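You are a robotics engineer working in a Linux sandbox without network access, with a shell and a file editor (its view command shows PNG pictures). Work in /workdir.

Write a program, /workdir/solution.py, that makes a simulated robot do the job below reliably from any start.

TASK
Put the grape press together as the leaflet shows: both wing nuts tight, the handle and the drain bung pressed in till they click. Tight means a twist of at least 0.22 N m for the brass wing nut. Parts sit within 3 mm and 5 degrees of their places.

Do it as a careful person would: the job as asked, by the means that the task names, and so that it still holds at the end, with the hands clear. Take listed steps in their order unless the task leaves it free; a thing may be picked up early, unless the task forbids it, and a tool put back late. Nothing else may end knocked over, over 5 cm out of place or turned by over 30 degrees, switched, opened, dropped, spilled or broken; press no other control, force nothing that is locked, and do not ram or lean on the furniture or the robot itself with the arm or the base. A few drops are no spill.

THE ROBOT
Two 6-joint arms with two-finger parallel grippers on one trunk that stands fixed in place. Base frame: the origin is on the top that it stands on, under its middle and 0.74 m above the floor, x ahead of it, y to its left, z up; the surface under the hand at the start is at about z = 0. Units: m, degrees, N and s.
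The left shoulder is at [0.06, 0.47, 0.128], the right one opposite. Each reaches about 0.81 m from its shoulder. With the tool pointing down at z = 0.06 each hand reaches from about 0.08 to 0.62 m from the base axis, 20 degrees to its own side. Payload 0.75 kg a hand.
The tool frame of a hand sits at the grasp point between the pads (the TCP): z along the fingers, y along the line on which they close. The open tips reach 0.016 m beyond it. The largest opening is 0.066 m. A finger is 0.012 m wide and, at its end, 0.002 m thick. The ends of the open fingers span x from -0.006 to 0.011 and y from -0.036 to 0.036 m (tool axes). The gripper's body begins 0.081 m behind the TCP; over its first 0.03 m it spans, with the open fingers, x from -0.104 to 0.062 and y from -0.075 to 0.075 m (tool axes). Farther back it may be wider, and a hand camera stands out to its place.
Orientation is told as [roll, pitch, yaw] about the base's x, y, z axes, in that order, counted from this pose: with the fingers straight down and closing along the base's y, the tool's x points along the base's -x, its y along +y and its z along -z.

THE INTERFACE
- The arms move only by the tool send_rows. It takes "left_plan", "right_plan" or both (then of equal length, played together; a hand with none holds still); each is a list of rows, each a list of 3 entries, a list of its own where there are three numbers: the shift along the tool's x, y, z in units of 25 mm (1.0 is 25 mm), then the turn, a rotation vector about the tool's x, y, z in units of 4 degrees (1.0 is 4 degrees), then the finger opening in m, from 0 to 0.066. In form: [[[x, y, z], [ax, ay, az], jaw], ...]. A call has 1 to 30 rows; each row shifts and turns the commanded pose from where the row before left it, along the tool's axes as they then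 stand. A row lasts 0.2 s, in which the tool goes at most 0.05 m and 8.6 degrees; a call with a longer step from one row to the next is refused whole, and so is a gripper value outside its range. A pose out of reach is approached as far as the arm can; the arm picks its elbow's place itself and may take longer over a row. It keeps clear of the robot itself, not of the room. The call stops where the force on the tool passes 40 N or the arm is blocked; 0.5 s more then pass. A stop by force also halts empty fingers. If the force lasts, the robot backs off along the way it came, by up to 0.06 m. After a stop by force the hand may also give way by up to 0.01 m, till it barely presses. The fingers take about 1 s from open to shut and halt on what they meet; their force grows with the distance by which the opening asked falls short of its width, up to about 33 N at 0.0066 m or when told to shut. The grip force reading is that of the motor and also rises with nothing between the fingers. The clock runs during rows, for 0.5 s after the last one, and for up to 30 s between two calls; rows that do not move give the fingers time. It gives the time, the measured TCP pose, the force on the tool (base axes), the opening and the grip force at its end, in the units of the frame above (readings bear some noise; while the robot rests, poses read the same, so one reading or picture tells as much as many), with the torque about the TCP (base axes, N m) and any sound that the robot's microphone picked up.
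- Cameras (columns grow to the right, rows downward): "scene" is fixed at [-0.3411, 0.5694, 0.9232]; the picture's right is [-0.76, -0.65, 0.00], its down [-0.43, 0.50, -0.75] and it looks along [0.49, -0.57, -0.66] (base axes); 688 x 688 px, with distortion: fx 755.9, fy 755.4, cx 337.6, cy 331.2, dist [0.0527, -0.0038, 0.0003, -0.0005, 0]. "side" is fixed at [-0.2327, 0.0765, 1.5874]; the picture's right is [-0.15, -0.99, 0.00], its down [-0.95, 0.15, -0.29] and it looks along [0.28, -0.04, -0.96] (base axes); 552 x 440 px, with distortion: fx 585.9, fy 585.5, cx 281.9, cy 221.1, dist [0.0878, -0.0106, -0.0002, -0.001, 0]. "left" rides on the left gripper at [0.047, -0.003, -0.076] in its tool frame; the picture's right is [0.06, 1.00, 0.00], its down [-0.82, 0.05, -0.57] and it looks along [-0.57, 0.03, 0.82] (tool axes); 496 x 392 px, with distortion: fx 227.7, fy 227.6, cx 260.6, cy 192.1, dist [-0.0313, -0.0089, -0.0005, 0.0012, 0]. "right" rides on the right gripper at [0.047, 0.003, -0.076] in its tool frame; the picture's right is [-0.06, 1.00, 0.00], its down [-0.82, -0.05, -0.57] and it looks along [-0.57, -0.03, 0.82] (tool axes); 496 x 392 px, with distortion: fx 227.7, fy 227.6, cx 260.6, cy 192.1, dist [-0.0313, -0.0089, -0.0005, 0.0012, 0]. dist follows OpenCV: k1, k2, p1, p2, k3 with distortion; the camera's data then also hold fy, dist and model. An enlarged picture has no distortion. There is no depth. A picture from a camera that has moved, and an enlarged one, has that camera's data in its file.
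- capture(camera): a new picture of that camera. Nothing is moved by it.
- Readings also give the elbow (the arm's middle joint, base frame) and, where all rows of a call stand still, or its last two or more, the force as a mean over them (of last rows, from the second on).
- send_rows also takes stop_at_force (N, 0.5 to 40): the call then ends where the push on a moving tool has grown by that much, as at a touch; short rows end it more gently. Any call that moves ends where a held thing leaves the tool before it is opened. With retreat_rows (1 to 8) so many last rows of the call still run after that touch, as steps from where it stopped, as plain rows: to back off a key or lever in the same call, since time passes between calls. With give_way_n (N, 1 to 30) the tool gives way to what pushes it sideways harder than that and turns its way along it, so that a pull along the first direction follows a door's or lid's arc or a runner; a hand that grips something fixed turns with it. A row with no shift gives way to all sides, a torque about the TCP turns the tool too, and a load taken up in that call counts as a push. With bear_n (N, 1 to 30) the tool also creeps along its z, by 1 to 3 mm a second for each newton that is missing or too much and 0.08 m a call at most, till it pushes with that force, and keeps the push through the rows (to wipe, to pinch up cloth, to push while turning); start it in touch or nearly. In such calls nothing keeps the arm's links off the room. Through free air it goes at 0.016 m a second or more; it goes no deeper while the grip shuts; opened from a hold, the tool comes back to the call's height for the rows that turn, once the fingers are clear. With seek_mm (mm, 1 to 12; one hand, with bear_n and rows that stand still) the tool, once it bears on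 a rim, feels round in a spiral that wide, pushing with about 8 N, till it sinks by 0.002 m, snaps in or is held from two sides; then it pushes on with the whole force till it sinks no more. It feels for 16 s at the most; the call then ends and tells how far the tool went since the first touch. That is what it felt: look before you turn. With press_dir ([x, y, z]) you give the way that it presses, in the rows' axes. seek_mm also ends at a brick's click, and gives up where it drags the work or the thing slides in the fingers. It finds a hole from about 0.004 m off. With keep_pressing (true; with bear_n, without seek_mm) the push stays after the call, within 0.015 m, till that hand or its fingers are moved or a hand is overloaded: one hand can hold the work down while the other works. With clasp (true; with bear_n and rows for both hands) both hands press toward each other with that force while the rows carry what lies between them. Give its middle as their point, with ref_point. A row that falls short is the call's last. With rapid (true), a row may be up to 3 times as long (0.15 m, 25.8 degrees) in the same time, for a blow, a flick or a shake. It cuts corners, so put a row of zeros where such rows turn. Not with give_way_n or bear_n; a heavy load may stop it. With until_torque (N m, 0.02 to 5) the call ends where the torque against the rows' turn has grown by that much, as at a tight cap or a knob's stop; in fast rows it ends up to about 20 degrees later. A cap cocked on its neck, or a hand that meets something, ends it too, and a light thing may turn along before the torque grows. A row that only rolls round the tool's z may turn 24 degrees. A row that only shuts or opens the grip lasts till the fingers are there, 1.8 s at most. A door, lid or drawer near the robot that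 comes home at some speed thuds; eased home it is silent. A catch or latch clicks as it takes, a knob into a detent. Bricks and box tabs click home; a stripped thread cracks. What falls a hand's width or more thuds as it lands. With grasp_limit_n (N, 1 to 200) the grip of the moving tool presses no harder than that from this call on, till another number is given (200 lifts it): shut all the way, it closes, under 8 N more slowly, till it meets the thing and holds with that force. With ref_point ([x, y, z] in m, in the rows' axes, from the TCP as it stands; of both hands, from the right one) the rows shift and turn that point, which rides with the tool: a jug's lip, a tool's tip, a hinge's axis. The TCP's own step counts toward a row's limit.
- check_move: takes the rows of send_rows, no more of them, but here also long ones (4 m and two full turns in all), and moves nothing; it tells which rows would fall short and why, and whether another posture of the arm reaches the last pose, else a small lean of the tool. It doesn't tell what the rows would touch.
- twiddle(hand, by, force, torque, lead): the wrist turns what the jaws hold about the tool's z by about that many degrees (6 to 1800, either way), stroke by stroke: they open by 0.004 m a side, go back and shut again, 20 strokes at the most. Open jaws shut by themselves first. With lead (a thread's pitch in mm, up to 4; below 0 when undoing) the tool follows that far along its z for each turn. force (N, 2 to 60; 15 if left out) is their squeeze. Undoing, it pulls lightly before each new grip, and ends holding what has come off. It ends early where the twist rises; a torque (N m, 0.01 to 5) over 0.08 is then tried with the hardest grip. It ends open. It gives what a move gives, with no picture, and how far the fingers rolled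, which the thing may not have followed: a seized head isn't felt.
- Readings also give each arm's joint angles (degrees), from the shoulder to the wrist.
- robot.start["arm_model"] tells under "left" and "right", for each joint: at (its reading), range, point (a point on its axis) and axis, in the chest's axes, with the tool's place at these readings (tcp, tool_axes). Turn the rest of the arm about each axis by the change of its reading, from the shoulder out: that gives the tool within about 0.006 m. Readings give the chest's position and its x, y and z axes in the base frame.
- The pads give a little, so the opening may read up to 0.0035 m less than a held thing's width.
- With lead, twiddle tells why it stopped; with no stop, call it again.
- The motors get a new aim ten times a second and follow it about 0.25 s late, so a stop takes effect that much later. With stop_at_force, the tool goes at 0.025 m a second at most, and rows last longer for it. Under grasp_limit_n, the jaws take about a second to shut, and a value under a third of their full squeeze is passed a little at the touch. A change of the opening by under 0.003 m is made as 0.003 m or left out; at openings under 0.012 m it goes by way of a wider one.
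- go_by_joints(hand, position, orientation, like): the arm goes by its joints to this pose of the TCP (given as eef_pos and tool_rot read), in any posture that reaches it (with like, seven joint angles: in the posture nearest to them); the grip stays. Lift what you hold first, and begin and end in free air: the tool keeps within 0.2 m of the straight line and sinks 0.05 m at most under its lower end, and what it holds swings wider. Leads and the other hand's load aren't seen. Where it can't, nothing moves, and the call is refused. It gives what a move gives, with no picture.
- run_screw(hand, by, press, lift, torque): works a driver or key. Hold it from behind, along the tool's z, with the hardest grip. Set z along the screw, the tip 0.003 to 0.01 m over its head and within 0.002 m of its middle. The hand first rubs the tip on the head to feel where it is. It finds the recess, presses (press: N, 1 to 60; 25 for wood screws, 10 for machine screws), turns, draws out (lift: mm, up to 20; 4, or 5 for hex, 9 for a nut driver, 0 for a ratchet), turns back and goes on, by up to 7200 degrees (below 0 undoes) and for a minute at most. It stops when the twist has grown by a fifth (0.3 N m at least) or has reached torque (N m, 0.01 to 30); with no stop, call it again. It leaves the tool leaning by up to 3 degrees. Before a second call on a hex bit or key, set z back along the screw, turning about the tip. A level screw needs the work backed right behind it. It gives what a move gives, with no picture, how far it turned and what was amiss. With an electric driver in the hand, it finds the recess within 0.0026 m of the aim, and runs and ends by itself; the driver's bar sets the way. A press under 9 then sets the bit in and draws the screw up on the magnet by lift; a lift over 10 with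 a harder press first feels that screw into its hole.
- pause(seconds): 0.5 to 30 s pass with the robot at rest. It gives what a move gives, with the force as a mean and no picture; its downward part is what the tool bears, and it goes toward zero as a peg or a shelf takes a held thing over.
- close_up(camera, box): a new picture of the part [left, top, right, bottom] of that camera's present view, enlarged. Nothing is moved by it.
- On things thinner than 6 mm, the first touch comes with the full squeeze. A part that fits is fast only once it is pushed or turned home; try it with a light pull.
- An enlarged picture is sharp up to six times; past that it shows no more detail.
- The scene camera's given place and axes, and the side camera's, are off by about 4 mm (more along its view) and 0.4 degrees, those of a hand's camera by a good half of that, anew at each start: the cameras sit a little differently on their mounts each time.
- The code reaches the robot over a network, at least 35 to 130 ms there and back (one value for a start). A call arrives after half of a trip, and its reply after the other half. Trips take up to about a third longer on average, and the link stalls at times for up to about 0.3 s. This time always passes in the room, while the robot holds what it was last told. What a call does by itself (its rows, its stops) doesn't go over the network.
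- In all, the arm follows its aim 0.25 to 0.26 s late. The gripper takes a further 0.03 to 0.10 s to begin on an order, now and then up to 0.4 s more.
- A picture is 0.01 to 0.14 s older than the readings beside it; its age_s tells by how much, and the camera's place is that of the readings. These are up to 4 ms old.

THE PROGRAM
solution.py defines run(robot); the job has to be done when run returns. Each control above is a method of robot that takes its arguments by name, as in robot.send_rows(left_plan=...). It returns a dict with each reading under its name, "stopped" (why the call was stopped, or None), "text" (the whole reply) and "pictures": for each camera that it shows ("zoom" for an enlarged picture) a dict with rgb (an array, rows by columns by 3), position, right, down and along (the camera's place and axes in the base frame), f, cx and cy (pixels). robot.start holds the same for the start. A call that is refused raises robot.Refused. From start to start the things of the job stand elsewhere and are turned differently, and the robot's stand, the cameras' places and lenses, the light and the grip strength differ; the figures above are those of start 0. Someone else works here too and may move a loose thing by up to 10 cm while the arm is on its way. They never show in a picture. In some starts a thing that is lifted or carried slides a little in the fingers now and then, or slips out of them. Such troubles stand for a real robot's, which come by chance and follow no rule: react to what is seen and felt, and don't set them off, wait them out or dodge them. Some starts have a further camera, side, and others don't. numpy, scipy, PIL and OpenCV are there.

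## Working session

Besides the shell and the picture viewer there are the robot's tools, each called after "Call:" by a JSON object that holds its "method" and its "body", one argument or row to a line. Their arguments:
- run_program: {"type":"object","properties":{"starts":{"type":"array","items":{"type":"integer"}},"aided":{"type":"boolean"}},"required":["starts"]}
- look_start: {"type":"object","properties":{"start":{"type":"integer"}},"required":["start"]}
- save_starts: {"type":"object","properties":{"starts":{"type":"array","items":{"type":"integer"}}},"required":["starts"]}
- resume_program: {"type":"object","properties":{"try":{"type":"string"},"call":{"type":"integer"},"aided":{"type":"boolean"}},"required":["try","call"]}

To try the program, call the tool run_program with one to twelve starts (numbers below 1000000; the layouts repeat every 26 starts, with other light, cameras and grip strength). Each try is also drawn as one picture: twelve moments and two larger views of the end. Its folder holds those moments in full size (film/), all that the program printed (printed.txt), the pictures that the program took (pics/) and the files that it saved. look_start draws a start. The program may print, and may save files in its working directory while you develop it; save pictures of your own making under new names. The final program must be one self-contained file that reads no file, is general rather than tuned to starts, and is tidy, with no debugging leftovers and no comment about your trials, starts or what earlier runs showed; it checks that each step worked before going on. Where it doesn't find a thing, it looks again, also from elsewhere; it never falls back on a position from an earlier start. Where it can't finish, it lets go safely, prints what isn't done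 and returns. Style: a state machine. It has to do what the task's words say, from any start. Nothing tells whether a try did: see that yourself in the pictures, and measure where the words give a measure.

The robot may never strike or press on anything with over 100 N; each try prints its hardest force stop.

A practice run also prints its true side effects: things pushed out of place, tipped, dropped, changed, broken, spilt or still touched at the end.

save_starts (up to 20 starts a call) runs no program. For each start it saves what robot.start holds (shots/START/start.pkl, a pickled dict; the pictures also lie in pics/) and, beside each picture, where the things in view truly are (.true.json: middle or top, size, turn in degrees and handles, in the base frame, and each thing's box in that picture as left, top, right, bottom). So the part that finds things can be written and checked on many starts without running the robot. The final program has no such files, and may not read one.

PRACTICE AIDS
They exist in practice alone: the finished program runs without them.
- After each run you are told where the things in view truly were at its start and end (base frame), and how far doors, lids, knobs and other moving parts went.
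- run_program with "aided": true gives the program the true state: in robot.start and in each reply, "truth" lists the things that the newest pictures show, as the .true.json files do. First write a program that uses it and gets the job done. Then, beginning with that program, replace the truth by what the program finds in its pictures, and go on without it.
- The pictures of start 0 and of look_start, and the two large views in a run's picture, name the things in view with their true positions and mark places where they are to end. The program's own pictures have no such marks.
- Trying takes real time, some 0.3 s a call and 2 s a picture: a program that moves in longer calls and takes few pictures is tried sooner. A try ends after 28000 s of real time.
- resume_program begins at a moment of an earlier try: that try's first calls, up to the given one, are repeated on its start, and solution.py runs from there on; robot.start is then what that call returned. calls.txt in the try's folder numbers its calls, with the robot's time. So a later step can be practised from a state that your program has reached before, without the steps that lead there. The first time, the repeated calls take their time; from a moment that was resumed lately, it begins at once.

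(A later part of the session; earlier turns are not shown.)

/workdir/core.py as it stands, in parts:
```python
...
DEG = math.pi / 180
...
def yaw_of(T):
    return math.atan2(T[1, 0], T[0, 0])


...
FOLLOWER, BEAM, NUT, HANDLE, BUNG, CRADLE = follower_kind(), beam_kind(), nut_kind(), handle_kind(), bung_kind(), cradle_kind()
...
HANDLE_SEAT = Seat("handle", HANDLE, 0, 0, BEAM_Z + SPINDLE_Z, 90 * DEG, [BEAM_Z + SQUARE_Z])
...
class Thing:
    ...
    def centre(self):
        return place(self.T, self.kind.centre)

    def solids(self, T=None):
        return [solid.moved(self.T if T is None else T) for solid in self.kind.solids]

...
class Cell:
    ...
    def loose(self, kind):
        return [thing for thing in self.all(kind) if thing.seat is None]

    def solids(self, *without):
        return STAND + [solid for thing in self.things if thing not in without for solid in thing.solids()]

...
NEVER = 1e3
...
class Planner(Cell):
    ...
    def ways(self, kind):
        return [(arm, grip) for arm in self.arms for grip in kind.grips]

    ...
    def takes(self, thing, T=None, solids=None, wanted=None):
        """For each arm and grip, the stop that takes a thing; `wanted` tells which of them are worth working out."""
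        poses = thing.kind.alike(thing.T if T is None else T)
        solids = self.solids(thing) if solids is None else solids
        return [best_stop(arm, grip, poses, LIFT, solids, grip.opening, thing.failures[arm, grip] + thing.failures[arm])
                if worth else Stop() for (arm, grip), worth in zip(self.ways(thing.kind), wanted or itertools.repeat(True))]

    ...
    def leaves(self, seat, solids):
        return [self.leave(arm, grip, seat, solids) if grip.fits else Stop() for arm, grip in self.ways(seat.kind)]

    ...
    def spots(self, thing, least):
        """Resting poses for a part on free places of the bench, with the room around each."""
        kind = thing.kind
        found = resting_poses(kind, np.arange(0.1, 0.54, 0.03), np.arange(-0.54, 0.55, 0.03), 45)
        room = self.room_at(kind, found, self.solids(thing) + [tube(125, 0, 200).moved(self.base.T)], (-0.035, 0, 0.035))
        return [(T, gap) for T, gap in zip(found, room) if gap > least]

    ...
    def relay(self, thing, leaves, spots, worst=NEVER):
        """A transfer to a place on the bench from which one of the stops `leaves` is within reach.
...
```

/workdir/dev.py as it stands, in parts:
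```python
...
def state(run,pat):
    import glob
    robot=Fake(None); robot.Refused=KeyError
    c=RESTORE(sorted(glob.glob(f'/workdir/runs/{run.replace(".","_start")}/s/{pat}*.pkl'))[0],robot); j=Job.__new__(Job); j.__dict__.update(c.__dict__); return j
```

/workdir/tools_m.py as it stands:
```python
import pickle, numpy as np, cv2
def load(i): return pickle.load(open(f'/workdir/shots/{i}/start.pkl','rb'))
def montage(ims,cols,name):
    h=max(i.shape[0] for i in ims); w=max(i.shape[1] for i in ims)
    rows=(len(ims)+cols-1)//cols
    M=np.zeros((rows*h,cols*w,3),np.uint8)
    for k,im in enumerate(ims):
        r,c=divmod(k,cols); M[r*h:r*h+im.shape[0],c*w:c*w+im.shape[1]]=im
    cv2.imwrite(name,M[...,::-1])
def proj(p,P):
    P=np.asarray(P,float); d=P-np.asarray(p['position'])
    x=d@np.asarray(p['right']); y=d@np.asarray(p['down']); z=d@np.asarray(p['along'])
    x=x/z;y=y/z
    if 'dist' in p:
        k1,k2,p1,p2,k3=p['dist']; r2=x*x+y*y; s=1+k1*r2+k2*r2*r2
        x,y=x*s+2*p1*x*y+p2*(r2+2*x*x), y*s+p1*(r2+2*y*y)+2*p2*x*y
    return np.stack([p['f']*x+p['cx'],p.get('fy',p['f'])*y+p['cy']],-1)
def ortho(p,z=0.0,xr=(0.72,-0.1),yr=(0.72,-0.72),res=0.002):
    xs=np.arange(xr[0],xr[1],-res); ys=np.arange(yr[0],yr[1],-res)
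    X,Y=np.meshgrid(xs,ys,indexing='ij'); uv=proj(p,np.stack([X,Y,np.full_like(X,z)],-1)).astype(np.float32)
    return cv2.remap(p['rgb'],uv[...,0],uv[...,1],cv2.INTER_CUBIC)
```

```bash
cd /workdir && cat src/e_arm.py && cat dev.py hooks.py x_all.py x_set.py lg sb
```

```text
# ---------------------------------------------------------------- the arms

UPPER_ARM, FOREARM, WRIST = np.array([0.05955, 0, 0.3]), 0.3, 0.1997
JOINT_MIN = np.array([-171, -100, 22, -171, -101, -171]) * DEG
JOINT_MAX = np.array([171, 66, 170, 171, 122, 171]) * DEG
FINGERS_DOWN = np.diag([-1.0, 1.0, -1.0])
OPEN = 0.066
ROW_TIME = 0.2

LINK_MASSES = np.array([0.79, 0.32, 0.41, 0.115, 0.6])
SAG = np.array([0, 0.2, 0.1, 0.9, 0.8, 0]) * DEG           # per N m of the arm's own weight
GIVE = np.array([0.42, 0.42, 0.25, 1.5, 1.5, 2.0]) * DEG   # per N m of load
PLAY = np.array([0.22, 0.52, 0.25, 0.25, 0.28, 0.38]) * DEG
PLAY_GROWTH = np.array([0, 0.1, 0.08, 0, 0, 0]) * DEG      # per N m
CREEP = np.array([0.1, 0.14, 0.12, 0.2, 0.15, 0.22]) * DEG  # per second, at full play

FINGER_SECTIONS = [(16, -4, 8.5, 0, 2), (-46, -23, 28, 3.5, 22), (-53, -25, 30.5, 4, 23), (-60, -24, 27, 4.5, 23),
                   (-81, -14, 18, 5, 23)]
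FINGERS = [in_mm(hull([(x, side * y, z) for z, x0, x1, y0, y1 in FINGER_SECTIONS
                       for x in (x0, x1) for y in (y0, y1)], BLACK)) for side in (1, -1)]


def finger_edges():
    """The edges at which the open fingers stand out against the bench in their own camera."""
    corners = np.array([(-12.3, 2.3, -25), (-0.9, 0, 16), (9, 0, 16), (9, 1.3, 16), (17.2, 13.6, -20)]) * MM + Y * OPEN / 2
    edges = np.array([(1, 0), (2, 1), (4, 3), (5, 6), (6, 7), (8, 9)])
    return Mesh(np.vstack([corners, corners * (1, -1, 1)]), [], STEEL, edges, np.tile(-UP, (6, 2, 1)),
                np.ones(6, bool), np.full(6, STEEL))


def least_bend(mass):
    """The elbow angle below which the joints' friction reads as a force that comes near to stopping the arm."""
    return (60 + 70 * mass) * DEG


def shoulder_torque(q, mass):
    """The torque in N m that holds the arm up with a load."""
    slope = q[1] + q[2]
    elbow, forearm = UPPER_ARM[0] * math.cos(q[1]) + UPPER_ARM[2] * math.sin(q[1]), FOREARM * math.sin(slope)
    hand = math.cos(slope) * math.cos(q[3]) * math.sin(q[4]) + math.sin(slope) * math.cos(q[4])
    return 9.81 * (1.982 * elbow + 1.167 * forearm + 0.0712 * hand + 1.75 * mass * (elbow + forearm + 0.21 * hand))


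class Stopped(Exception):
    """A move was cut short."""


def angles_of(R):
    return Rotation.from_matrix(R @ FINGERS_DOWN).as_euler("xyz", degrees=True).tolist()


class Arm:
    """One arm: its kinematics, its calibration, and moves that make up for sag and friction.

    Joint vectors are true angles, that is readings plus the calibrated offsets.
    """

    def __init__(self, robot, hand):
        self.robot, self.hand = robot, hand
        self.side = 1 if hand == "left" else -1
        self.shoulder = np.add(robot.start["chest position"], robot.start["arm_model"][hand]["point"][1])
        self.offsets, self.mount_error = np.zeros(6), np.zeros(6)
        self.bias, self.more_play = np.zeros(6), np.zeros(6)
        self.jaw, self.load, self.push, self.aim = OPEN, None, None, None
        self.clicked, self.dropped, self.adrift, self.daring = False, False, True, 13 * DEG
        self.read(robot.start)
        self.lens = self.nominal_mount = self.white = None

    # kinematics

    def chain(self, q):
        """The tool's pose, and a point on and the direction of each joint's axis."""
        R1 = rot_z(q[0])
        elbow = self.shoulder + R1 @ rot_y(q[1]) @ UPPER_ARM
        R3 = R1 @ rot_y(q[1] + q[2])
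        wrist = elbow + R3[:, 2] * FOREARM
        R4 = R3 @ rot_z(q[3])
        R6 = R4 @ rot_y(q[4]) @ rot_z(q[5])
        return (pose(wrist + R6[:, 2] * WRIST, R6), np.array([self.shoulder, self.shoulder, elbow, wrist, wrist, wrist]),
                np.array([UP, R1[:, 1], R1[:, 1], R3[:, 2], R4[:, 1], R6[:, 2]]))

    def forward(self, q):
        return self.chain(q)[0]

    def jacobian(self, q, point=None):
        T, points, axes = self.chain(q)
        return np.vstack([np.cross(axes, (T[:3, 3] if point is None else point) - points).T, axes.T])

    def postures(self, T):
        """The joint vectors within the limits that put the tool at T."""
        d = T[:3, 3] - T[:3, 2] * WRIST - self.shoulder
        upper, kink = norm(UPPER_ARM), math.atan2(UPPER_ARM[0], UPPER_ARM[2])
        cosine = (d @ d - upper ** 2 - FOREARM ** 2) / (2 * upper * FOREARM)
        if abs(cosine) > 1:
            return []
        bend, waist = math.acos(cosine), math.atan2(d[1], d[0])
        lean = (math.atan2(math.hypot(d[0], d[1]), d[2]) - kink
                - math.atan2(FOREARM * math.sin(bend), upper + FOREARM * cosine))
        M = (rot_z(waist) @ rot_y(lean + bend + kink)).T @ T[:3, :3]
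        roll, pitch, spin = math.atan2(M[1, 2], M[0, 2]), math.acos(min(1.0, M[2, 2])), math.atan2(M[2, 1], -M[2, 0])
        both = [np.array([waist, lean, bend + kink, *w])
                for w in ((roll, pitch, spin), (wrap(roll + math.pi), -pitch, wrap(spin + math.pi)))]
        return [q for q in both if self.allows(q)]

    def allows(self, q):
        return bool(np.all((q - self.offsets >= JOINT_MIN) & (q - self.offsets <= JOINT_MAX)))

    def strain(self, q, mass=0.0):
        """How awkward a posture is: stretched, overloaded, folded, near a limit, or with a straight or twisted wrist."""
        margin = np.minimum(q - self.offsets - JOINT_MIN, JOINT_MAX - q + self.offsets).min()
        excess = np.array([(least_bend(mass) - q[2]) / DEG / (13 - 12 * mass), (shoulder_torque(q, mass) - 9.6) / 0.5,
                           (q[2] / DEG - 138) / 12, (12 - margin / DEG) / 6, (28 - abs(q[4]) / DEG) / 12,
                           (abs(q[3]) / DEG - 50) / 70])
        return float((np.maximum(excess, 0) ** 2).sum())

    def posture_near(self, T, q, within=40 * DEG):
        return next((p for p in self.postures(T) if np.abs(p - q).max() < within), None)

    def solve(self, T, q, weight=1e-3):
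        """The joint vector near q that suits the pose T best."""
        start, scale = q, np.array([1, 1, 1, 0.1, 0.1, 0.1])
        for _ in range(4):
            J = self.jacobian(q) * scale[:, None]
            q = q + np.linalg.solve(J.T @ J + weight ** 2 * np.eye(6),
                                    J.T @ (offset(self.forward(q), T) * scale) + weight ** 2 * (start - q))
        return q

    def straight(self, q, T, step=0.01):
        """Joint vectors along the straight line from q to the pose T, or None where there are none."""
        start = self.forward(q)
        way = offset(start, T)
        count = max(1, math.ceil(max(norm(way[:3]) / step, norm(way[3:]) / (5 * DEG))))
        path = [q]
        for k in range(1, count + 1):
            path.append(self.posture_near(nudged(start, way * k / count), path[-1], 25 * DEG))
            if path[-1] is None:
                return None
        return path

    # readings

    def read(self, reply):
        angles = np.radians(reply[self.hand + "_joint angles"])[[0, 1, 3, 4, 5, 6]]
        angles[[0, 3, 5]] *= -self.side
        R = Rotation.from_euler("xyz", reply[self.hand + "_tool_rot"], degrees=True).as_matrix() @ FINGERS_DOWN
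        self.reading = self.solve(pose(reply[self.hand + "_eef_pos"], R), angles, 0.1)
        self.width = reply[self.hand + "_width"]
        self.force = np.array(reply[self.hand + "_force"])
        self.reply = reply
        self.clicked |= any(line.startswith("heard") and ("snap" in line or "click" in line) for line in reply["text"].splitlines())

    @property
    def q(self):
        return self.reading + self.offsets

    @property
    def tool(self):
        return self.forward(self.q)

    @property
    def mass(self):
        return self.load[0] if self.load else 0.0

    @property
    def mount(self):
        return nudged(self.nominal_mount, self.mount_error)

    def camera(self, reading):
        return self.forward(reading + self.offsets) @ self.mount

    def read_mount(self):
        self.read(self.robot.pause(seconds=3.0))
        self.lens = Picture(self.robot.capture(camera=self.hand)["pictures"][self.hand])
        self.nominal_mount = inverse(self.forward(self.reading)) @ self.lens.camera

    def photo(self, box=None):
        """A new picture of the hand camera, or an enlarged part of it."""
        if box is None:
            data = self.robot.capture(camera=self.hand)["pictures"][self.hand]
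        else:
            data = self.robot.close_up(camera=self.hand, box=[int(v) for v in box])["pictures"]["zoom"]
        picture = Picture(data, white=self.white)
        self.reading = self.solve(picture.camera @ inverse(self.nominal_mount), self.reading, 0.01)
        picture.arm, picture.reading, picture.width = self, self.reading, self.width
        return picture

    def fingers(self, T, width):
        return [(mesh, T @ pose((0, side * width / 2, 0))) for mesh, side in zip(FINGERS, (1, -1))]

    # moves

    def command(self, q, drag):
        """The joint command that holds the arm at q; drag, from -1 to 1, is the friction to be overcome."""
        T, points, axes = self.chain(q)
        shoulder, elbow, wrist = points[0], points[2], points[3]
        centres = np.array([shoulder + 0.68 * (elbow - shoulder), elbow + 0.35 * (wrist - elbow),
                            elbow + 0.83 * (wrist - elbow), wrist + 0.045 * T[:3, 2], wrist + 0.11 * T[:3, 2]])
        levers = np.cross(axes, UP) * 9.81
        carried = np.triu(np.ones((6, 6)))[:, 1:] * LINK_MASSES
        own = np.einsum("jk,jki,ji->j", carried, centres[None] - points[:, None], levers)
        load = np.zeros(6)
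        if self.load is not None:
            mass, centre = self.load
            load = mass * np.einsum("ji,ji->j", place(T, centre) - points, levers)
        if self.push is not None:
            force, point = self.push
            load = load - np.cross(axes, place(T, point) - points) @ force
        play = PLAY + PLAY_GROWTH * np.abs(own + load) + self.more_play
        command = q - self.offsets - SAG * own - GIVE * load + self.bias + drag * play
        return np.clip(command, JOINT_MIN - 2 * DEG, JOINT_MAX + 2 * DEG)

    def go_by_joints(self, command):
        like = np.insert(np.degrees(command) * (-self.side, 1, 1, -self.side, 1, -self.side), 2, 0)
        aim = self.forward(command)
        self.read(self.robot.go_by_joints(hand=self.hand, position=aim[:3, 3].tolist(),
                                          orientation=angles_of(aim[:3, :3]), like=like.tolist()))
        self.aim, self.adrift = aim, bool(self.reply["stopped"])

    def take_aim(self):
        """Sets the commanded pose outright, so that later rows start from a known one."""
        self.aim, self.adrift = self.forward(self.reading), True
        with contextlib.suppress(self.robot.Refused):
            self.go_by_joints(self.command(self.q, 0))

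    def paced(self, path, speed):
        """The path cut into one joint vector per row, easing in and out."""
        path = np.array(path)
        poses = [self.forward(q) for q in path]
        cost = [max(norm(d[:3]) / 0.036, norm(d[3:]) / (7.4 * DEG), np.abs(b - a).max() / (10 * DEG))
                for a, b, d in zip(path, path[1:], map(offset, poses, poses[1:]))]
        speed = np.broadcast_to(speed, len(path))
        at = np.r_[0, np.cumsum(cost / np.minimum(speed[1:], speed[:-1]))]
        count = math.ceil(at[-1] + 0.9) if at[-1] > 0.5 else 1
        steps = np.ones(count)
        steps[[0, -1]] = 0.5
        marks = np.r_[0, np.cumsum(steps)] / steps.sum() * at[-1]
        return np.stack([np.interp(marks, at, column) for column in path.T], 1)

    def stretched(self, bend):
        return bend < least_bend(self.mass) - self.daring

    def stepped(self, marks):
        """Where the arm is stretched, lets shoulder and elbow take turns, so that their friction does not add up."""
        out = [marks[0]]
        for first in range(0, len(marks) - 1, 3):
            stretch = marks[first:first + 4]
            a, b = stretch[0], stretch[-1]
            if not self.stretched(min(a[2], b[2])) or (b[1] - a[1]) * (b[2] - a[2]) >= 0:
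                out += list(stretch[1:])
                continue
            middle, corner = (a + b) / 2, (a + b) / 2
            corner[1:3] = np.minimum(a, b)[1:3]
            corner = self.solve(shifted(self.forward(middle), self.chain(corner)[1][3] - self.chain(middle)[1][3]), corner)
            out += [a + s * (corner - a) for s in (0, 0.25, 0.75, 1, 1, 1)] + [corner + s * (b - corner) for s in (0.25, 0.75, 1, 1)]
        return np.array(out)

    def play(self, rows, aim, **options):
        """Sends rows that end at the pose `aim`, and tells why they were stopped, if they were.

        A stop or a pose out of reach shifts the commanded pose, so that is then set anew.
        """
        self.read(self.robot.send_rows(**{self.hand + "_plan": rows}, **options))
        self.aim, stopped = aim, self.reply["stopped"]
        self.dropped |= "left the" in (stopped or "")
        if stopped or "out of reach" in self.reply["text"]:
            self.take_aim()
            return stopped or "out of reach"
        return None

    def send(self, aims, **options):
        if self.adrift:
            self.take_aim()
        marks = [self.aim]
        for aim in aims:
            before, way = marks[-1], offset(marks[-1], aim)
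            count = max(1, math.ceil(max(norm(way[:3]) / 0.049, norm(way[3:]) / (8.5 * DEG))))
            marks += [nudged(before, way * (k + 1) / count) for k in range(count)]
        steps = [inverse(a) @ b for a, b in zip(marks, marks[1:])]
        rows = [[(step[:3, 3] / 0.025).tolist(), (turn_vector(step[:3, :3]) / (4 * DEG)).tolist(), self.jaw] for step in steps]
        for first in range(0, len(rows), 30):
            stopped = self.play(rows[first:first + 30], marks[min(first + 30, len(rows))], **options)
            if stopped:
                if "force" in stopped and self.q[2] < least_bend(self.mass) + 5 * DEG:
                    self.daring = max(self.daring - 9 * DEG, -5 * DEG)
                raise Stopped(stopped)

    def follow(self, path, speed=1.0, **options):
        """Moves along the joint vectors of a path and comes to rest at its end."""
        self.track(self.stepped(self.paced(path, speed)), **options)

    def sway_to(self, T, point, sway, twist=0.0, turning=0.13, rows=28, period=7):
        """A short move to T, during which a point in the tool's axes swings by `sway` and twists to and fro.

        The direction of the swing turns, so that the point crosses its middle from all sides.
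        """
        J = self.jacobian(self.q, place(self.tool, point))[[0, 1, 2, 5]] * np.array([1, 1, 0.5, 0.1])[:, None]
        share = J.T * np.array([1, 0.002, 0.5, 1, 1, 1])[:, None]
        phase = np.arange(rows + 1) * 2 * math.pi / period
        size = np.interp(np.linspace(0, 1, rows + 1), [0, 0.1, 0.85, 1], [0, 0.7, 1.2, 0])
        way = np.sin(phase) * np.exp(1j * (turning * phase + np.random.uniform(0, 6.3)))
        wanted = size * np.array([sway * way.real, sway * way.imag, 0 * phase, 0.1 * twist * np.sin(0.62 * phase)])
< truncated lines 303-304 >
...ve(T, self.q) + swaying.T, learn=False, sinking=True, relax=False)

    def track(self, marks, learn=True, relax=True, sinking=False, **options):
        """Plays one joint vector per row."""
        marks = np.vstack([marks[:1], marks, marks[-1:]])
        steps = np.vstack([np.zeros(6), np.diff(marks, axis=0), np.zeros(6)])
        drags = np.clip((steps[:-2] + 1.01 * steps[1:-1] + steps[2:]) / (3 * ROW_TIME * CREEP), -1, 1)
        if sinking:
            drags[:, 1] = 1
        else:
            taking_turns = self.stretched(marks[1:, 2]) & (drags[:, 1] * drags[:, 2] < 0.01)
            drags[taking_turns, 1:3] = np.clip(drags[taking_turns, 1:3].sum(1, keepdims=True), -1, 1)
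        aims = [self.forward(self.command(q, drag)) for q, drag in zip(marks[1:], drags)]
        if relax:
            aims.append(self.forward(self.command(marks[-1], 0)))
        self.send(aims, **options)
        miss = marks[-1] - self.q
        if learn and np.abs(miss).max() < 1.5 * DEG:
            miss = np.clip(miss, -0.6 * DEG, 0.6 * DEG) * (np.abs(drags[-1]) > 0.5)
            self.bias = np.clip(self.bias + 0.35 * miss, -0.7 * DEG, 0.7 * DEG)
            self.more_play = np.clip(self.more_play + 0.35 * miss * np.sign(drags[-1]), -0.6 * PLAY, PLAY)

    def settle(self, T, points=((0, 0, 0),), tolerance=0.5 * MM, tries=3, height=0.4):
        """Small moves until points, given in the tool's axes, lie where the pose T puts them; height counts less."""
        for attempt in range(tries + 1):
            miss = np.linalg.norm((place(self.tool, points) - place(T, points)) * (1, 1, height), axis=1).max()
            if miss < tolerance or attempt == tries:
                return miss
            self.follow([self.q, self.solve(T, self.q)], 0.3)

    def roll(self, angle, step, **options):
        """Turns the tool about its own z axis; tells whether that ended early."""
        count = math.ceil(abs(angle) / step - 1e-6)
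        row = [[0, 0, 0], [0, 0, angle / count / (4 * DEG)], self.jaw]
        return self.play([row] * count, self.aim @ pose(R=rot_z(angle)), **options)

    @property
    def twist(self):
        """The torque that works against a turn of the tool about its z axis."""
        return -float(np.dot(self.reply[self.hand + "_ft_torque"], self.forward(self.reading)[:3, 2]))

    def set_jaw(self, width, **options):
        self.jaw = float(np.clip(width, 0, OPEN))
        self.send([self.aim], **options)
from core import *
from tools_m import montage, load
import pickle
np.set_printoptions(precision=2,suppress=True,linewidth=200)
def overlay(pic,placed,scale=1,blockers=(),gamma=0.75,spacing=3.,crop=None):
    """placed: (mesh, T in camera)"""
    im=(255*(pic.rgb/255.)**gamma).astype(np.uint8)
    if scale!=1: im=cv2.resize(im,None,fx=scale,fy=scale,interpolation=cv2.INTER_CUBIC)
    tri=triangles_in_view(list(placed)+list(blockers)); al=[]
    for m,T in placed:
        o=Outline(pic,m,T,tri,spacing=spacing/scale,limit=4000)
        uv=(pic.pixels(place(T,o.points))+.5)*scale-.5; al.append(uv)
        for u in np.round(uv).astype(int): cv2.circle(im,(int(u[0]),int(u[1])),0,(0,255,255),-1)
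    if crop is not None:
        al=np.vstack(al)
        if len(al):
            lo=np.maximum(al.min(0)-crop,0).astype(int); hi=(al.max(0)+crop).astype(int); im=im[lo[1]:hi[1],lo[0]:hi[0]]
    return im
def fitsize(im,s): 
    k=s/max(im.shape[:2]); return cv2.resize(im,None,fx=k,fy=k,interpolation=cv2.INTER_AREA if k<1 else cv2.INTER_CUBIC)
def fit_dims(maker,d,free,views,sig=(12,8,5,3,2,1.5,1,1),verbose=True,dsig=5.):
    """views: list of [picture, T_world_obj(list), prior sigma(6)]; pose nudge per view"""
    d=dict(d); d0=dict(d); X=[np.zeros(6) for v in views]; nf=len(free)
    for sg in sig:
        m=maker(d); dm=[(maker({**d,k:d[k]+0.05}).corners-m.corners)/0.05 for k in free]
        rows=[]
        for i,(pic,T,pr) in enumerate(views):
            Ci=inverse(pic.camera); Tc=Ci@nudged(T,X[i]); o=Outline(pic,m,Tc,triangles_in_view([(m,Tc)]),limit=1500)
            if len(o)==0: continue
            uv=pic.pixels(place(Tc,o.points)); c,w=edge_candidates(pic,o,uv,int(max(3,2.5*sg)))
            J=np.zeros((len(o),nf+6*len(views)))
            for k in range(nf):
                e=m.edges[o.edge]; dp=dm[k][e[:,0]]*(1-o.share[:,None])+dm[k][e[:,1]]*o.share[:,None]
                J[:,k]=((pic.pixels(place(Tc,o.points+dp*0.01))-uv)*o.normal).sum(1)/0.01
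            for k in range(6):
                v=X[i].copy(); v[k]+=1e-5
                J[:,nf+6*i+k]=((pic.pixels(place(Ci@nudged(T,v),o.points))-uv)*o.normal).sum(1)/1e-5
            rows.append((J,c,w))
        J,c,w=(np.concatenate(a) for a in zip(*rows))
        P=np.r_[np.full(nf,1/dsig**2),np.concatenate([1/np.array(v[2])**2 for v in views])]; x0=np.r_[[d[k]-d0[k] for k in free],np.concatenate(X)]
        dx=np.zeros(len(P))
        for it in range(8):
            r=c-(J@dx)[:,None]; p=w*np.exp(-.5*(r/sg)**2); p/=p.sum(1,keepdims=True)+0.15; W=p.sum(1); t=(p*c).sum(1)
            H=J.T@(J*W[:,None])/(4*sg**2)+np.diag(P); dx=np.linalg.solve(H,J.T@t/(4*sg**2)-P*x0)
        for k,n in enumerate(free): d[n]+=dx[k]
        for i in range(len(views)): X[i]+=dx[nf+6*i:nf+6*i+6]
    sd=np.sqrt(np.diag(np.linalg.inv(H)))
    if verbose: print(', '.join(f'{n}={d[n]:.1f}({sd[k]:.1f})' for k,n in enumerate(free)),' inl %.2f'%W.mean())
    return d,[nudged(v[1],x) for v,x in zip(views,X)]
class Fake:
    def __init__(self,start): self.start=start
def survey_cell(s):
    import glob
    d=pickle.load(open(glob.glob(f'/workdir/runs/012_start{s}/survey.pkl')[0],'rb'))
    c=Cell(Fake(d['start']))
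    for a,m,v in zip(c.arms,d['mounts'],d['x'][:24].reshape(2,12)): a.nominal_mount=m; a.offsets=v[:6]; a.mount_error=v[6:]
    c.calibration=Calibration(c.arms,d['base'])
    c.pictures=[unraw(r,c) for r in d['pics']]
    return c
def unraw(r,c):
    p=Picture(r,r['camera'])
    if r['hand']: p.arm=c.arms[HANDS.index(r['hand'])]; p.reading=r['reading']; p.width=r['width']
    return p
def bright(rgb,g=.7): return (255*(rgb/255.)**g).astype(np.uint8)
def found_cell(s):
    import os
    f=f'/workdir/tmp/things_{s}.pkl'
    if not os.path.exists(f):
        c=survey_cell(s); c.find_things()
        pickle.dump((c.robot.start,[(a.nominal_mount,a.offsets,a.mount_error) for a in c.arms],[([n for n,v in globals().items() if v is t.kind and n.isupper()][0],t.T) for t in c.things]),open(f,'wb'))
    st,A,th=pickle.load(open(f,'rb')); c=Job(Fake(st))
    for a,v in zip(c.arms,A): a.nominal_mount,a.offsets,a.mount_error=v
    c.things=[Thing(globals()[n],T) for n,T in th]; c.base=c.things[0]; c.calibration=Calibration(c.arms,c.base.T)
    return c
LAY=[2,3,5,6,7,9,12,14,16,19,22,23]
def shot(f):
    z=np.load(f); d=dict(rgb=cv2.imdecode(z['jpg'],1),f=z['f'][0],fy=z['f'][1],cx=z['c'][0],cy=z['c'][1])
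    if len(z['dist']): d['dist']=z['dist']
    p=Picture(d,z['cam'],z['white']); p.width=float(z['width']); p.tool=z['tool']; return p,z['Ts']
def shots(pat):
    import glob; return [shot(f) for f in sorted(glob.glob('/workdir/runs/'+pat+'.npz'))]
def run_cell(run):
    """the state saved after look in a run, with the survey pictures rebuilt from pics/"""
    import glob,json,core
    from PIL import Image
    f=sorted(glob.glob(f'/workdir/runs/{run}/s/*_found.pkl'))[0]; n=int(os.path.basename(f)[:4])
    robot=Fake(None); robot.Refused=KeyError
    c=RESTORE(f,robot); pics=[]
    for p in sorted(glob.glob(f'/workdir/runs/{run}/pics/*.png')):
        k,cam=os.path.basename(p)[:-4].split('_')[:2]
        if not 11<int(k)<=n or cam=='zoom': continue
        d=json.load(open(p[:-4]+'.json')); d['rgb']=np.array(Image.open(p).convert('RGB'))
        a=next((a for a in c.arms if a.hand==cam),None)
        pic=Picture(d,white=a.white if a else None)
        if a:
            T=pic.camera@inverse(a.nominal_mount); o=a.offsets; a.offsets=o*0
            pic.arm,pic.width=a,0.066; pic.reading=max(a.postures(T) or [a.solve(T,a.reading)],key=lambda q:q[4]); a.offsets=o
        pics.append(pic)
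    return c,pics
_found_cell=found_cell
def found_cell(s):
    import glob
    f=sorted(glob.glob('/workdir/runs/*_start*/s/*_found.pkl'))
    f=[x for x in f if int(x.split('_start')[1].split('/')[0])%26==s]
    if not f: return _found_cell(s)
    robot=Fake(None); robot.Refused=KeyError
    c=RESTORE(f[-1],robot); j=Job.__new__(Job); j.__dict__.update(c.__dict__); return j
def state(run,pat):
    import glob
    robot=Fake(None); robot.Refused=KeyError
    c=RESTORE(sorted(glob.glob(f'/workdir/runs/{run.replace(".","_start")}/s/{pat}*.pkl'))[0],robot); j=Job.__new__(Job); j.__dict__.update(c.__dict__); return j

# ---- dev hooks
import pickle,time,sys,types,io,os,traceback,glob
np.set_printoptions(precision=2,suppress=True,linewidth=220)
class DEV: f=None; calls=0; t=0; n=0; pics=True; first=0
def f6(v): return '[%s|%s]'%(' '.join('%.1f'%x for x in v[:3]*1e3),' '.join('%.1f'%x for x in v[3:]/DEG))
def LOG(*a):
    if DEV.f: print('%d %.0f'%(DEV.calls,DEV.t),*[('%.2f'%x if isinstance(x,float) else x) for x in a],file=DEV.f,flush=True)
def raw(p): return dict(rgb=p.rgb,f=p.f[0],fy=p.f[1],cx=p.centre[0],cy=p.centre[1],camera=p.camera,hand=p.arm.hand if p.arm else None,reading=p.reading,width=p.width,white=p.white,**({} if p.dist is None else dict(dist=p.dist)))
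def SHOW(tag,view,*placed):
    if not (DEV.f and DEV.pics): return
    pic=view.picture; im=(255*(pic.rgb/255.)**.7).astype(np.uint8).copy()
    for (m,T),col in zip(placed,[(0,255,255),(0,255,0),(255,0,255)]*9):
        o=view.outline(m,T,spacing=4.)
        for u in np.round(view.pixels(T,o.points)).astype(int): cv2.circle(im,(int(u[0]),int(u[1])),0,col,-1)
    os.makedirs('v',exist_ok=True); name='v/%04d_%s'%(DEV.calls,tag.replace(' ','_'))
    cv2.imwrite(name+'.jpg',im[...,::-1],[cv2.IMWRITE_JPEG_QUALITY,92])
    np.savez(name+'.npz',cam=inverse(view.to_camera),Ts=[T for m,T in placed],f=pic.f,c=pic.centre,dist=[] if pic.dist is None else pic.dist,white=pic.white,width=pic.width or 0,
             tool=pic.arm.forward(pic.reading+pic.arm.offsets) if pic.arm else np.eye(4),jpg=cv2.imencode('.jpg',pic.rgb,[cv2.IMWRITE_JPEG_QUALITY,97,cv2.IMWRITE_JPEG_SAMPLING_FACTOR,cv2.IMWRITE_JPEG_SAMPLING_FACTOR_444])[1])
class Proxy:
    def __init__(self,r): self.r=r; self.start=r.start; self.Refused=r.Refused
    def __getattr__(self,n):
        f=getattr(self.r,n)
        def g(**k):
            DEV.calls+=1; out=f(**k); DEV.t=out.get('t',DEV.t)
            txt=out.get('text','')
            snd=[l for l in txt.split('\n') if 'sound' in l.lower() or 'microphone' in l.lower() or 'heard' in l.lower()]
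            if out.get('stopped') or snd or n in('twiddle',): LOG('!!',n,str(out.get('stopped')).replace('the force on the tool passed its limit at','F').replace('(the readings are from after the stop)','').replace('the commanded pose is now the measured one','cmd=meas')[:230],snd,[out[h+'_joint angles'][3] for h in HANDS], txt[:400].replace('\n',' / ') if n=='twiddle' else '')
            odd=[l for l in txt.split('\n') if l and not l.startswith(('t:','left_','right_','chest','heard','stopped','stops so far')) and 'joints allow' not in l]
            if odd and n not in('capture','close_up'): LOG('??',n,[l[:260] for l in odd])
            return out
        return g
def _kinds(): return {n:v for n,v in globals().items() if isinstance(v,Kind)}
def SAVE(obj,tag):
    if not DEV.f: return
    K={id(v):('k',n) for n,v in _kinds().items()}
    for n,v in _kinds().items():
        K[id(v.mesh)]=('m',n)
        for i,g in enumerate(v.grips): K[id(g)]=('g',n,i)
    for i,v in enumerate(SEATS): K[id(v)]=('s',i)
    class P(pickle.Pickler):
        def persistent_id(s,o):
            if isinstance(o,Proxy): return ('r',0)
            if isinstance(o,type) and globals().get(o.__name__) is o and o.__module__==Kind.__module__: return ('c',o.__name__)
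            return K.get(id(o))
    os.makedirs('s',exist_ok=True)
    f=os.path.abspath('s/%04d_%s.pkl'%(DEV.calls,tag.replace(' ','_')))
    P(open(f,'wb')).dump(obj); r=max((a.reply for a in obj.arms),key=lambda r:r['t'])
    open('states.txt','a').write('%s %.2f %.4f\n'%(os.path.basename(f),r['t'],r['left_eef_pos'][0]+r['right_eef_pos'][1]))
def RESTORE(path,robot):
    class U(pickle.Unpickler):
        def persistent_load(s,p): return robot if p[0]=='r' else SEATS[p[1]] if p[0]=='s' else globals()[p[1]].grips[p[2]] if p[0]=='g' else globals()[p[1]].mesh if p[0]=='m' else globals()[p[1]]
    DEV.calls=int(os.path.basename(path)[:4])
    return U(open(path,'rb')).load()
def begin(robot):
    DEV.f=open('log.txt','w'); cv2.setNumThreads(1); return Proxy(robot)
def RESUME(robot):
    """the saved state whose time is nearest to robot.start's"""
    t=robot.start['t']; best=None
    for d0,l in [(os.path.dirname(p),l) for p in sorted(glob.glob('/workdir/runs/*/states.txt')) for l in open(p)]:
        f,tt,w=l.split(); f=d0+'/s/'+f
        d=abs(float(tt)-t)+100*abs(float(w)-robot.start['left_eef_pos'][0]-robot.start['right_eef_pos'][1])
        if os.path.exists(f) and (best is None or d<=best[0]): best=(d,f)
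    LOG('resume',best); c=RESTORE(best[1],robot)
    for a in c.arms: a.robot=robot
    return c
def SNAP(c,tag):
    if not DEV.f: return
    os.makedirs('v',exist_ok=True); a=c.arm
    ims=[a.photo().rgb]+[c.fixed_photo(n).rgb for n in c.fixed_cameras[:1]]
    for k,im in enumerate(ims): cv2.imwrite('v/%04d_snap_%s%d.jpg'%(DEV.calls,tag,k),(255*(im/255.)**.7).astype(np.uint8)[...,::-1])
    LOG('snap',tag,a.hand,a.tool[:3,3],'w',a.width*1e3)
def KEEP(c,thing,near):
    if not DEV.f: return
    r=[(a.reply,a.lens) for a in c.arms]; pics=c.pictures; c.pictures=[]; c.kept=[raw(p) for p in pics]
    for a in c.arms: a.reply={k:v for k,v in a.reply.items() if k!='pictures'}
    SAVE(c,'search'); c.pictures=pics; c.kept=None
def drive(robot,seats=None,limit=4000):
    robot=begin(robot); c=Job(robot); t0=time.process_time()
    if seats: SEATS[:]=seats
    try:
        while c.state!='done' and DEV.t<limit:
            if c.state=='stop' and c.open_seats() and c.calibration:
                LOG('SKIP',c.seat.name); print('SKIP',c.seat.name); SAVE(c,'skip')
                if c.held: c.step()
                c.lost=[]; c.finished.append(c.open_seats()[0]); c.setbacks=0; c.state='choose'
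            c.step()
    except Exception: LOG(traceback.format_exc()); print('CRASH',traceback.format_exc()[-150:])
    LOG('END',len(c.finished),'cpu',time.process_time()-t0); print('END',len(c.finished),'t %.0f'%DEV.t)

def run(robot): drive(robot)

def run(robot): drive(robot,[BEAM_SEAT,NUT_SEATS[0],BUNG_SEAT],1100)
#!/bin/bash
grep -v '^  ' /workdir/runs/$1/log.txt | sed -e 's/ sd \[[^]]*\]//' | cut -c1-${2:-110}
#!/bin/bash
# sb RUN n_before [max] [width]: context of setbacks
grep -v '^  ' /workdir/runs/$1/log.txt | sed -e 's/ sd \[[^]]*\]//' -e 's/np.float64//g' | grep -B${2:-4} -m${3:-3} SETBACK | cut -c1-${4:-170}
```

```bash
cd /workdir && cp -r src tmp/src_ctx12; ls runs/048_start82/s runs/048_start103/s; ./lg 048_start82 170 | grep -n -A30 "== relay handle" | head -60; ./lg 048_start103 170 | tail -45 | head -30; ./lg 048_start103 400 | grep found
```

```text
runs/048_start103/s:
0068_found.pkl
0749_skip.pkl

runs/048_start82/s:
0068_found.pkl
0746_search.pkl
0787_skip.pkl
367:725 1333 == relay handle left grip 10 0.57 [0.08 0.29 0.01] [0.1  0.09 0.  ]
368-728 1344 refit handle [-2.9 2.1 -0.2|0.0 0.1 0.9] 0.01 393 0.01
369-728 1344 SETBACK take handle the handle is not where it was ['grasp', 'refit']
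370-732 1348 snap recover left [0.09 0.22 0.1 ] w 33.50
371-746 1368 search handle [(0.65, array([-0.  ,  0.31,  0.01]), array([-0.83, -0.56, -0.  ])), (0.59, array([-0.01,  0.31,  0.02]), array([ 0., -0.,  1.]))] near [0.07 0.28 
372-748 1372 refit handle [-0.2 0.2 -2.7|0.6 -1.5 0.3] 0.61 412
373-749 1375 share [('r', 0, 99)]
374-749 1375 SETBACK choose handle no way to fit the handle []
375-753 1390 snap recover left [0.3  0.44 0.39] w 65.50
376-753 1390 share [('r', 0, 99)]
377-753 1390 SETBACK choose handle no way to fit the handle []
378-757 1406 snap recover left [0.29 0.44 0.43] w 65.50
379-757 1406 share [('r', 0, 99)]
380-757 1406 SETBACK choose handle no way to fit the handle []
381-760 1419 snap recover left [0.29 0.44 0.43] w 65.50
382-760 1419 share [('r', 0, 99)]
383-760 1419 SETBACK choose handle no way to fit the handle []
384-763 1431 snap recover left [0.29 0.44 0.43] w 65.50
385-763 1431 share [('r', 0, 99)]
386-763 1431 SETBACK choose handle no way to fit the handle []
387-766 1444 snap recover left [0.29 0.44 0.43] w 65.50
388-766 1444 share [('r', 0, 99)]
389-766 1444 SETBACK choose handle no way to fit the handle []
390-769 1456 snap recover left [0.29 0.44 0.43] w 65.50
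391-769 1456 share [('r', 0, 99)]
392-769 1456 SETBACK choose handle no way to fit the handle []
393-772 1468 snap recover left [0.29 0.44 0.43] w 65.50
394-772 1468 share [('r', 0, 99)]
395-772 1468 SETBACK choose handle no way to fit the handle []
396-775 1481 snap recover left [0.29 0.44 0.43] w 65.50
397-775 1481 share [('r', 0, 99)]
731 1522 share [('l', 0, 99)]
731 1522 SETBACK choose handle no way to fit the handle []
734 1541 snap recover right [ 0.3  -0.09  0.32] w 65.50
734 1541 share [('l', 0, 99)]
734 1541 SETBACK choose handle no way to fit the handle []
737 1559 snap recover right [ 0.3  -0.09  0.32] w 65.50
737 1559 share [('l', 0, 99)]
737 1559 SETBACK choose handle no way to fit the handle []
740 1578 snap recover right [ 0.3  -0.09  0.32] w 65.50
740 1578 share [('l', 0, 99)]
740 1578 SETBACK choose handle no way to fit the handle []
743 1597 snap recover right [ 0.3  -0.09  0.32] w 65.50
743 1597 share [('l', 0, 99)]
743 1597 SETBACK choose handle no way to fit the handle []
746 1615 snap recover right [ 0.3  -0.09  0.32] w 65.50
746 1615 share [('l', 0, 99)]
746 1615 SETBACK choose handle no way to fit the handle []
749 1634 snap recover right [ 0.3  -0.09  0.32] w 65.50
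749 1634 SKIP handle
749 1634 share [('r', 0, np.float64(0.5))]
749 1634 == bung right grip 0 0.46 [ 0.38 -0.34  0.01] [0.19 0.   0.01]
751 1643 refit bung [-0.1 -0.2 1.1|-0.2 -0.0 -0.7] 0.74 372
752 1646 at [-0.3 0.2 -0.0|-0.1 0.0 0.1] q [ 45.85  29.54 101.71 -34.14  82.52 143.55]
753 1647 shut [-0.3 0.2 0.0|-0.1 0.1 0.2] 16.30 32.70
757 1661 hold bung [-0.6 0.6 -0.1|-0.3 -0.2 -0.1] 0.80 333 w 16.30
759 1663 base [1.3 1.2 -1.6|0.0 -0.2 -0.2] 0.81 145
760 1665 over [-0.4 0.1 3.8|-0.0 0.2 0.0]
761 1668 touch [1.3 2.7 2.1|1.2 -0.5 0.2]
767 1677 over [0.3 -0.8 3.4|-0.2 0.1 -0.1]
768 1680 touch [0.9 -0.9 -4.4|0.1 -0.1 -0.1]
68 151 found [('base', [0.296, 0.003, 0.0]), ('leaflet', [0.536, -0.024, 0.1]), ('rack', [0.254, -0.275, 0.014]), ('rack', [0.133, 0.124, 0.014]), ('beam', [0.522, 0.311, 0.046]), ('follower', [0.486, -0.402, 0.025]), ('eared hoop', [0.384, 0.195, 0.008]), ('top hoop', [0.418, -0.178, 0.012]), ('cradle', [0.277, 0.387, 0.02]), ('handle', [0.31, 0.53, 0.012]), ('block', [0.214, -0.384, 0.01]), ('wi
```

```bash
cd /workdir && cat > tmp/h1.py <<'E'
from dev import *
import time
for run in ('048.82','048.103'):
    c=state(run,'*skip')
    th=c.loose(HANDLE)[0]
    print(run,'handle',th.centre,'axes x',th.T[:3,0],'z',th.T[:3,2],dict(th.failures))
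    for t in c.things:
        if t.seat is None and t is not th: print('  ',t.kind.name,t.centre.round(3),round(yaw_of(t.T)/DEG))
    tk=c.takes(th)
    print('takes',[(a.hand[0],HANDLE.grips.index(g),round(s.cost,1)) for (a,g),s in zip(c.ways(HANDLE),tk) if s.cost<NEVER])
    tk=c.takes(th,solids=[])
    print('takes free',[(a.hand[0],HANDLE.grips.index(g),round(s.cost,1)) for (a,g),s in zip(c.ways(HANDLE),tk) if s.cost<NEVER])
    lv=c.leaves(HANDLE_SEAT,c.solids(th))
    print('leaves',[(a.hand[0],HANDLE.grips.index(g),round(s.cost,1)) for (a,g),s in zip(c.ways(HANDLE),lv) if s.cost<NEVER])
    t0=time.time(); r=c.relay(th,lv,c.spots(th,0.02)); print(r[0] and (r[0].cost,r[0].arm.hand,HANDLE.grips.index(r[0].grip),r[0].rest[:3,3]),r[1],time.time()-t0)
E
./py tmp/h1.py; ls runs/048_start103 runs/048_start82/v | tail -30
```

```text
048.82 handle [-0.01  0.31  0.01] axes x [ 0.57 -0.82  0.01] z [-0.82 -0.57 -0.03] {}
   base [ 0.3 -0.   0. ] 0
   leaflet [0.52 0.04 0.1 ] 1
   rack [ 0.23 -0.25  0.01] 89
   rack [0.22 0.15 0.01] 86
   cradle [0.28 0.38 0.02] 1
   block [ 0.21 -0.39  0.01] 0
   bung [ 0.09 -0.35  0.01] -147
takes [('l', 7, 0.9), ('l', 8, np.float64(0.1)), ('l', 11, 0.8), ('l', 12, np.float64(0.2)), ('l', 15, np.float64(33.3)), ('l', 19, np.float64(35.4))]
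takes free [('l', 7, 0.9), ('l', 8, np.float64(0.1)), ('l', 11, 0.8), ('l', 12, np.float64(0.2)), ('l', 15, np.float64(33.3)), ('l', 16, np.float64(62.0)), ('l', 19, np.float64(35.4)), ('l', 20, np.float64(65.1))]
leaves [('l', 0, np.float64(3.5)), ('l', 2, np.float64(4.6)), ('l', 3, np.float64(1.0)), ('l', 4, np.float64(0.9)), ('r', 0, np.float64(3.3)), ('r', 2, np.float64(4.4)), ('r', 3, np.float64(1.0)), ('r', 4, np.float64(0.9))]
None 1000.0 5.854133367538452
048.103 handle [0.31 0.53 0.01] axes x [ 0.03 -1.    0.  ] z [-1.   -0.03 -0.  ] {}
   base [0.3 0.  0. ] 1
   leaflet [ 0.54 -0.02  0.1 ] 2
   rack [ 0.25 -0.28  0.01] 94
   rack [0.13 0.12 0.01] 98
   cradle [0.28 0.39 0.02] 1
   block [ 0.21 -0.38  0.01] 1
   bung [ 0.38 -0.32  0.01] -160
takes [('l', 5, np.float64(1.8)), ('l', 6, np.float64(1.4)), ('l', 7, 0.0), ('l', 8, 0.0), ('l', 9, np.float64(1.8)), ('l', 10, np.float64(1.4)), ('l', 11, 0.0), ('l', 12, 0.0), ('l', 13, np.float64(1.1)), ('l', 14, np.float64(0.4)), ('l', 15, 0.0), ('l', 16, 0.0), ('l', 17, np.float64(1.0)), ('l', 18, np.float64(0.4)), ('l', 19, 0.0), ('l', 20, 0.0)]
takes free [('l', 5, np.float64(1.8)), ('l', 6, np.float64(1.4)), ('l', 7, 0.0), ('l', 8, 0.0), ('l', 9, np.float64(1.8)), ('l', 10, np.float64(1.4)), ('l', 11, 0.0), ('l', 12, 0.0), ('l', 13, np.float64(1.1)), ('l', 14, np.float64(0.4)), ('l', 15, 0.0), ('l', 16, 0.0), ('l', 17, np.float64(1.0)), ('l', 18, np.float64(0.4)), ('l', 19, 0.0), ('l', 20, 0.0)]
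leaves [('l', 0, np.float64(2.8)), ('l', 2, np.float64(3.7)), ('l', 3, np.float64(0.9)), ('l', 4, np.float64(0.9)), ('r', 0, np.float64(3.8)), ('r', 2, np.float64(4.9)), ('r', 3, np.float64(1.1)), ('r', 4, np.float64(0.9))]
None 1000.0 7.854708194732666
0775_snap_recover0.jpg
0775_snap_recover1.jpg
0778_snap_recover0.jpg
0778_snap_recover1.jpg
0781_snap_recover0.jpg
0781_snap_recover1.jpg
0784_snap_recover0.jpg
0784_snap_recover1.jpg
0787_snap_recover0.jpg
0787_snap_recover1.jpg
0790_refit_bung.jpg
0790_refit_bung.npz
0796_hold_bung.jpg
0796_hold_bung.npz
0798_hold_bung.jpg
0798_hold_bung.npz
0805_refit_bung.jpg
0805_refit_bung.npz
0815_hold_bung.jpg
0815_hold_bung.npz
0817_base.jpg
0817_base.npz
0829_snap_plug0.jpg
0829_snap_plug1.jpg
0834_refit_bung.jpg
0834_refit_bung.npz
0839_refit_bung.jpg
0839_refit_bung.npz
0853_refit_bung.jpg
0853_refit_bung.npz
```

```bash
cd /workdir && ls runs/048_start102; ./lg 048_start102 150 | awk '/== top hoop/{p=1} /== follower/{p=0} p' | head -70
```

```text
calls.txt
film
film.png
log.txt
pics
printed.txt
s
solution.py
states.txt
v
398 728 == top hoop right grip 0 1.74 [ 0.4  -0.27  0.  ] [ 0.3  -0.05  0.12]
402 739 refit top hoop [0.6 1.1 1.6|0.0 -0.3 0.8] 0.66 632
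403 741 at [0.5 -0.6 -0.3|0.1 0.0 0.1] q [ 26.45  26.11  92.07  -0.15  61.52 116.59]
404 742 shut [0.5 -0.6 -0.2|-0.1 -0.0 0.1] 13.50 33.20
406 747 !! send_rows stopped in row 9 (right hand): the held thing left the tool; cmd=meas ['heard: thud'] [88.6, 71.5] 
407 748 SETBACK insert top hoop stopped in row 9 (right hand): the held thing left the tool; ['travel', 'follow', 'track']
410 749 snap held right [ 0.42 -0.23  0.23] w 0.00
414 752 snap recover right [ 0.42 -0.23  0.28] w 8.10
429 772 search top hoop [(0.72, array([ 0.43, -0.22,  0.01]), array([-0., -0.,  1.]))] near [ 0.42 -0.23  0.23]
431 775 refit top hoop [0.5 0.4 1.7|-0.0 -0.2 0.8] 0.60 700
432 777 share [('r', 0, np.float64(1.8))]
432 777 == top hoop right grip 3 1.76 [ 0.43 -0.22  0.  ] [ 0.3  -0.05  0.12]
434 782 refit top hoop [-1.7 0.1 0.3|0.1 -0.2 0.1] 0.58 570
436 786 at [-0.7 -1.1 0.1|-0.1 -0.0 -0.1] q [ 30.26  34.14  77.9   -0.34  67.66 -60.04]
438 788 shut [0.7 -0.1 0.1|-0.0 -0.1 -0.2] 14.30 33.10
442 798 hold top hoop [0.5 1.1 -1.8|-1.0 0.5 -0.3] 0.76 200 w 14.30
444 800 base [-0.4 -0.2 0.0|-0.1 0.1 0.0] 0.43 246
447 804 over [1.5 1.6 13.7|0.4 -0.2 0.1]
448 806 gate [0.1 -0.1 -5.0|-0.0 0.0 0.0]
449 806 hold top hoop [0.1 0.8 -3.4|-3.2 -0.1 -0.4] 0.73 200 w 14.30
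450 813 sway [-1.1 -2.9 -10.1|-1.2 0.6 0.0]
451 813 hold top hoop [-0.6 -0.8 3.5|2.7 -0.1 0.3] 0.82 197 w 14.00
455 818 refit top hoop [-0.5 -2.3 1.4|1.0 -0.9 -0.2] 0.57 512
455 818 seated [-0.5 -2.3 1.4|1.0 -0.9 0.0] high 2.95 False
455 818 press left 14 1.88 [-68.21  27.97  66.77  14.07  79.73 110.62]
457 826 ?? send_rows ['left hand out of reach, approached as far as the arm can: row 9 (row 9: joint 5 at its end (1 is at the shoulder); short by 0.0
458 827 SETBACK press top hoop out of reach ['move', 'go', 'travel']
461 829 snap recover left [0.17 0.45 0.49] w 8.10
461 829 press right 14 1.88 [  70.53   24.31   72.7   -10.34   71.87 -136.53]
466 842 refit top hoop [-1.0 -1.5 -1.9|-0.5 0.6 0.1] 0.46 520 0.46 0.46 0.46
472 852 push 3.79 [0.4 0.2 3.2|0.2 -0.2 0.2] w 0.00
475 856 refit top hoop [0.4 0.5 0.0|-0.5 0.1 0.4] 0.43 603 0.43 0.46 0.45
475 856 seated [-1.1 -3.4 -0.4|-0.1 -0.1 -0.0] high -0.26 False
475 856 share [('r', 0, np.float64(0.2))]
```

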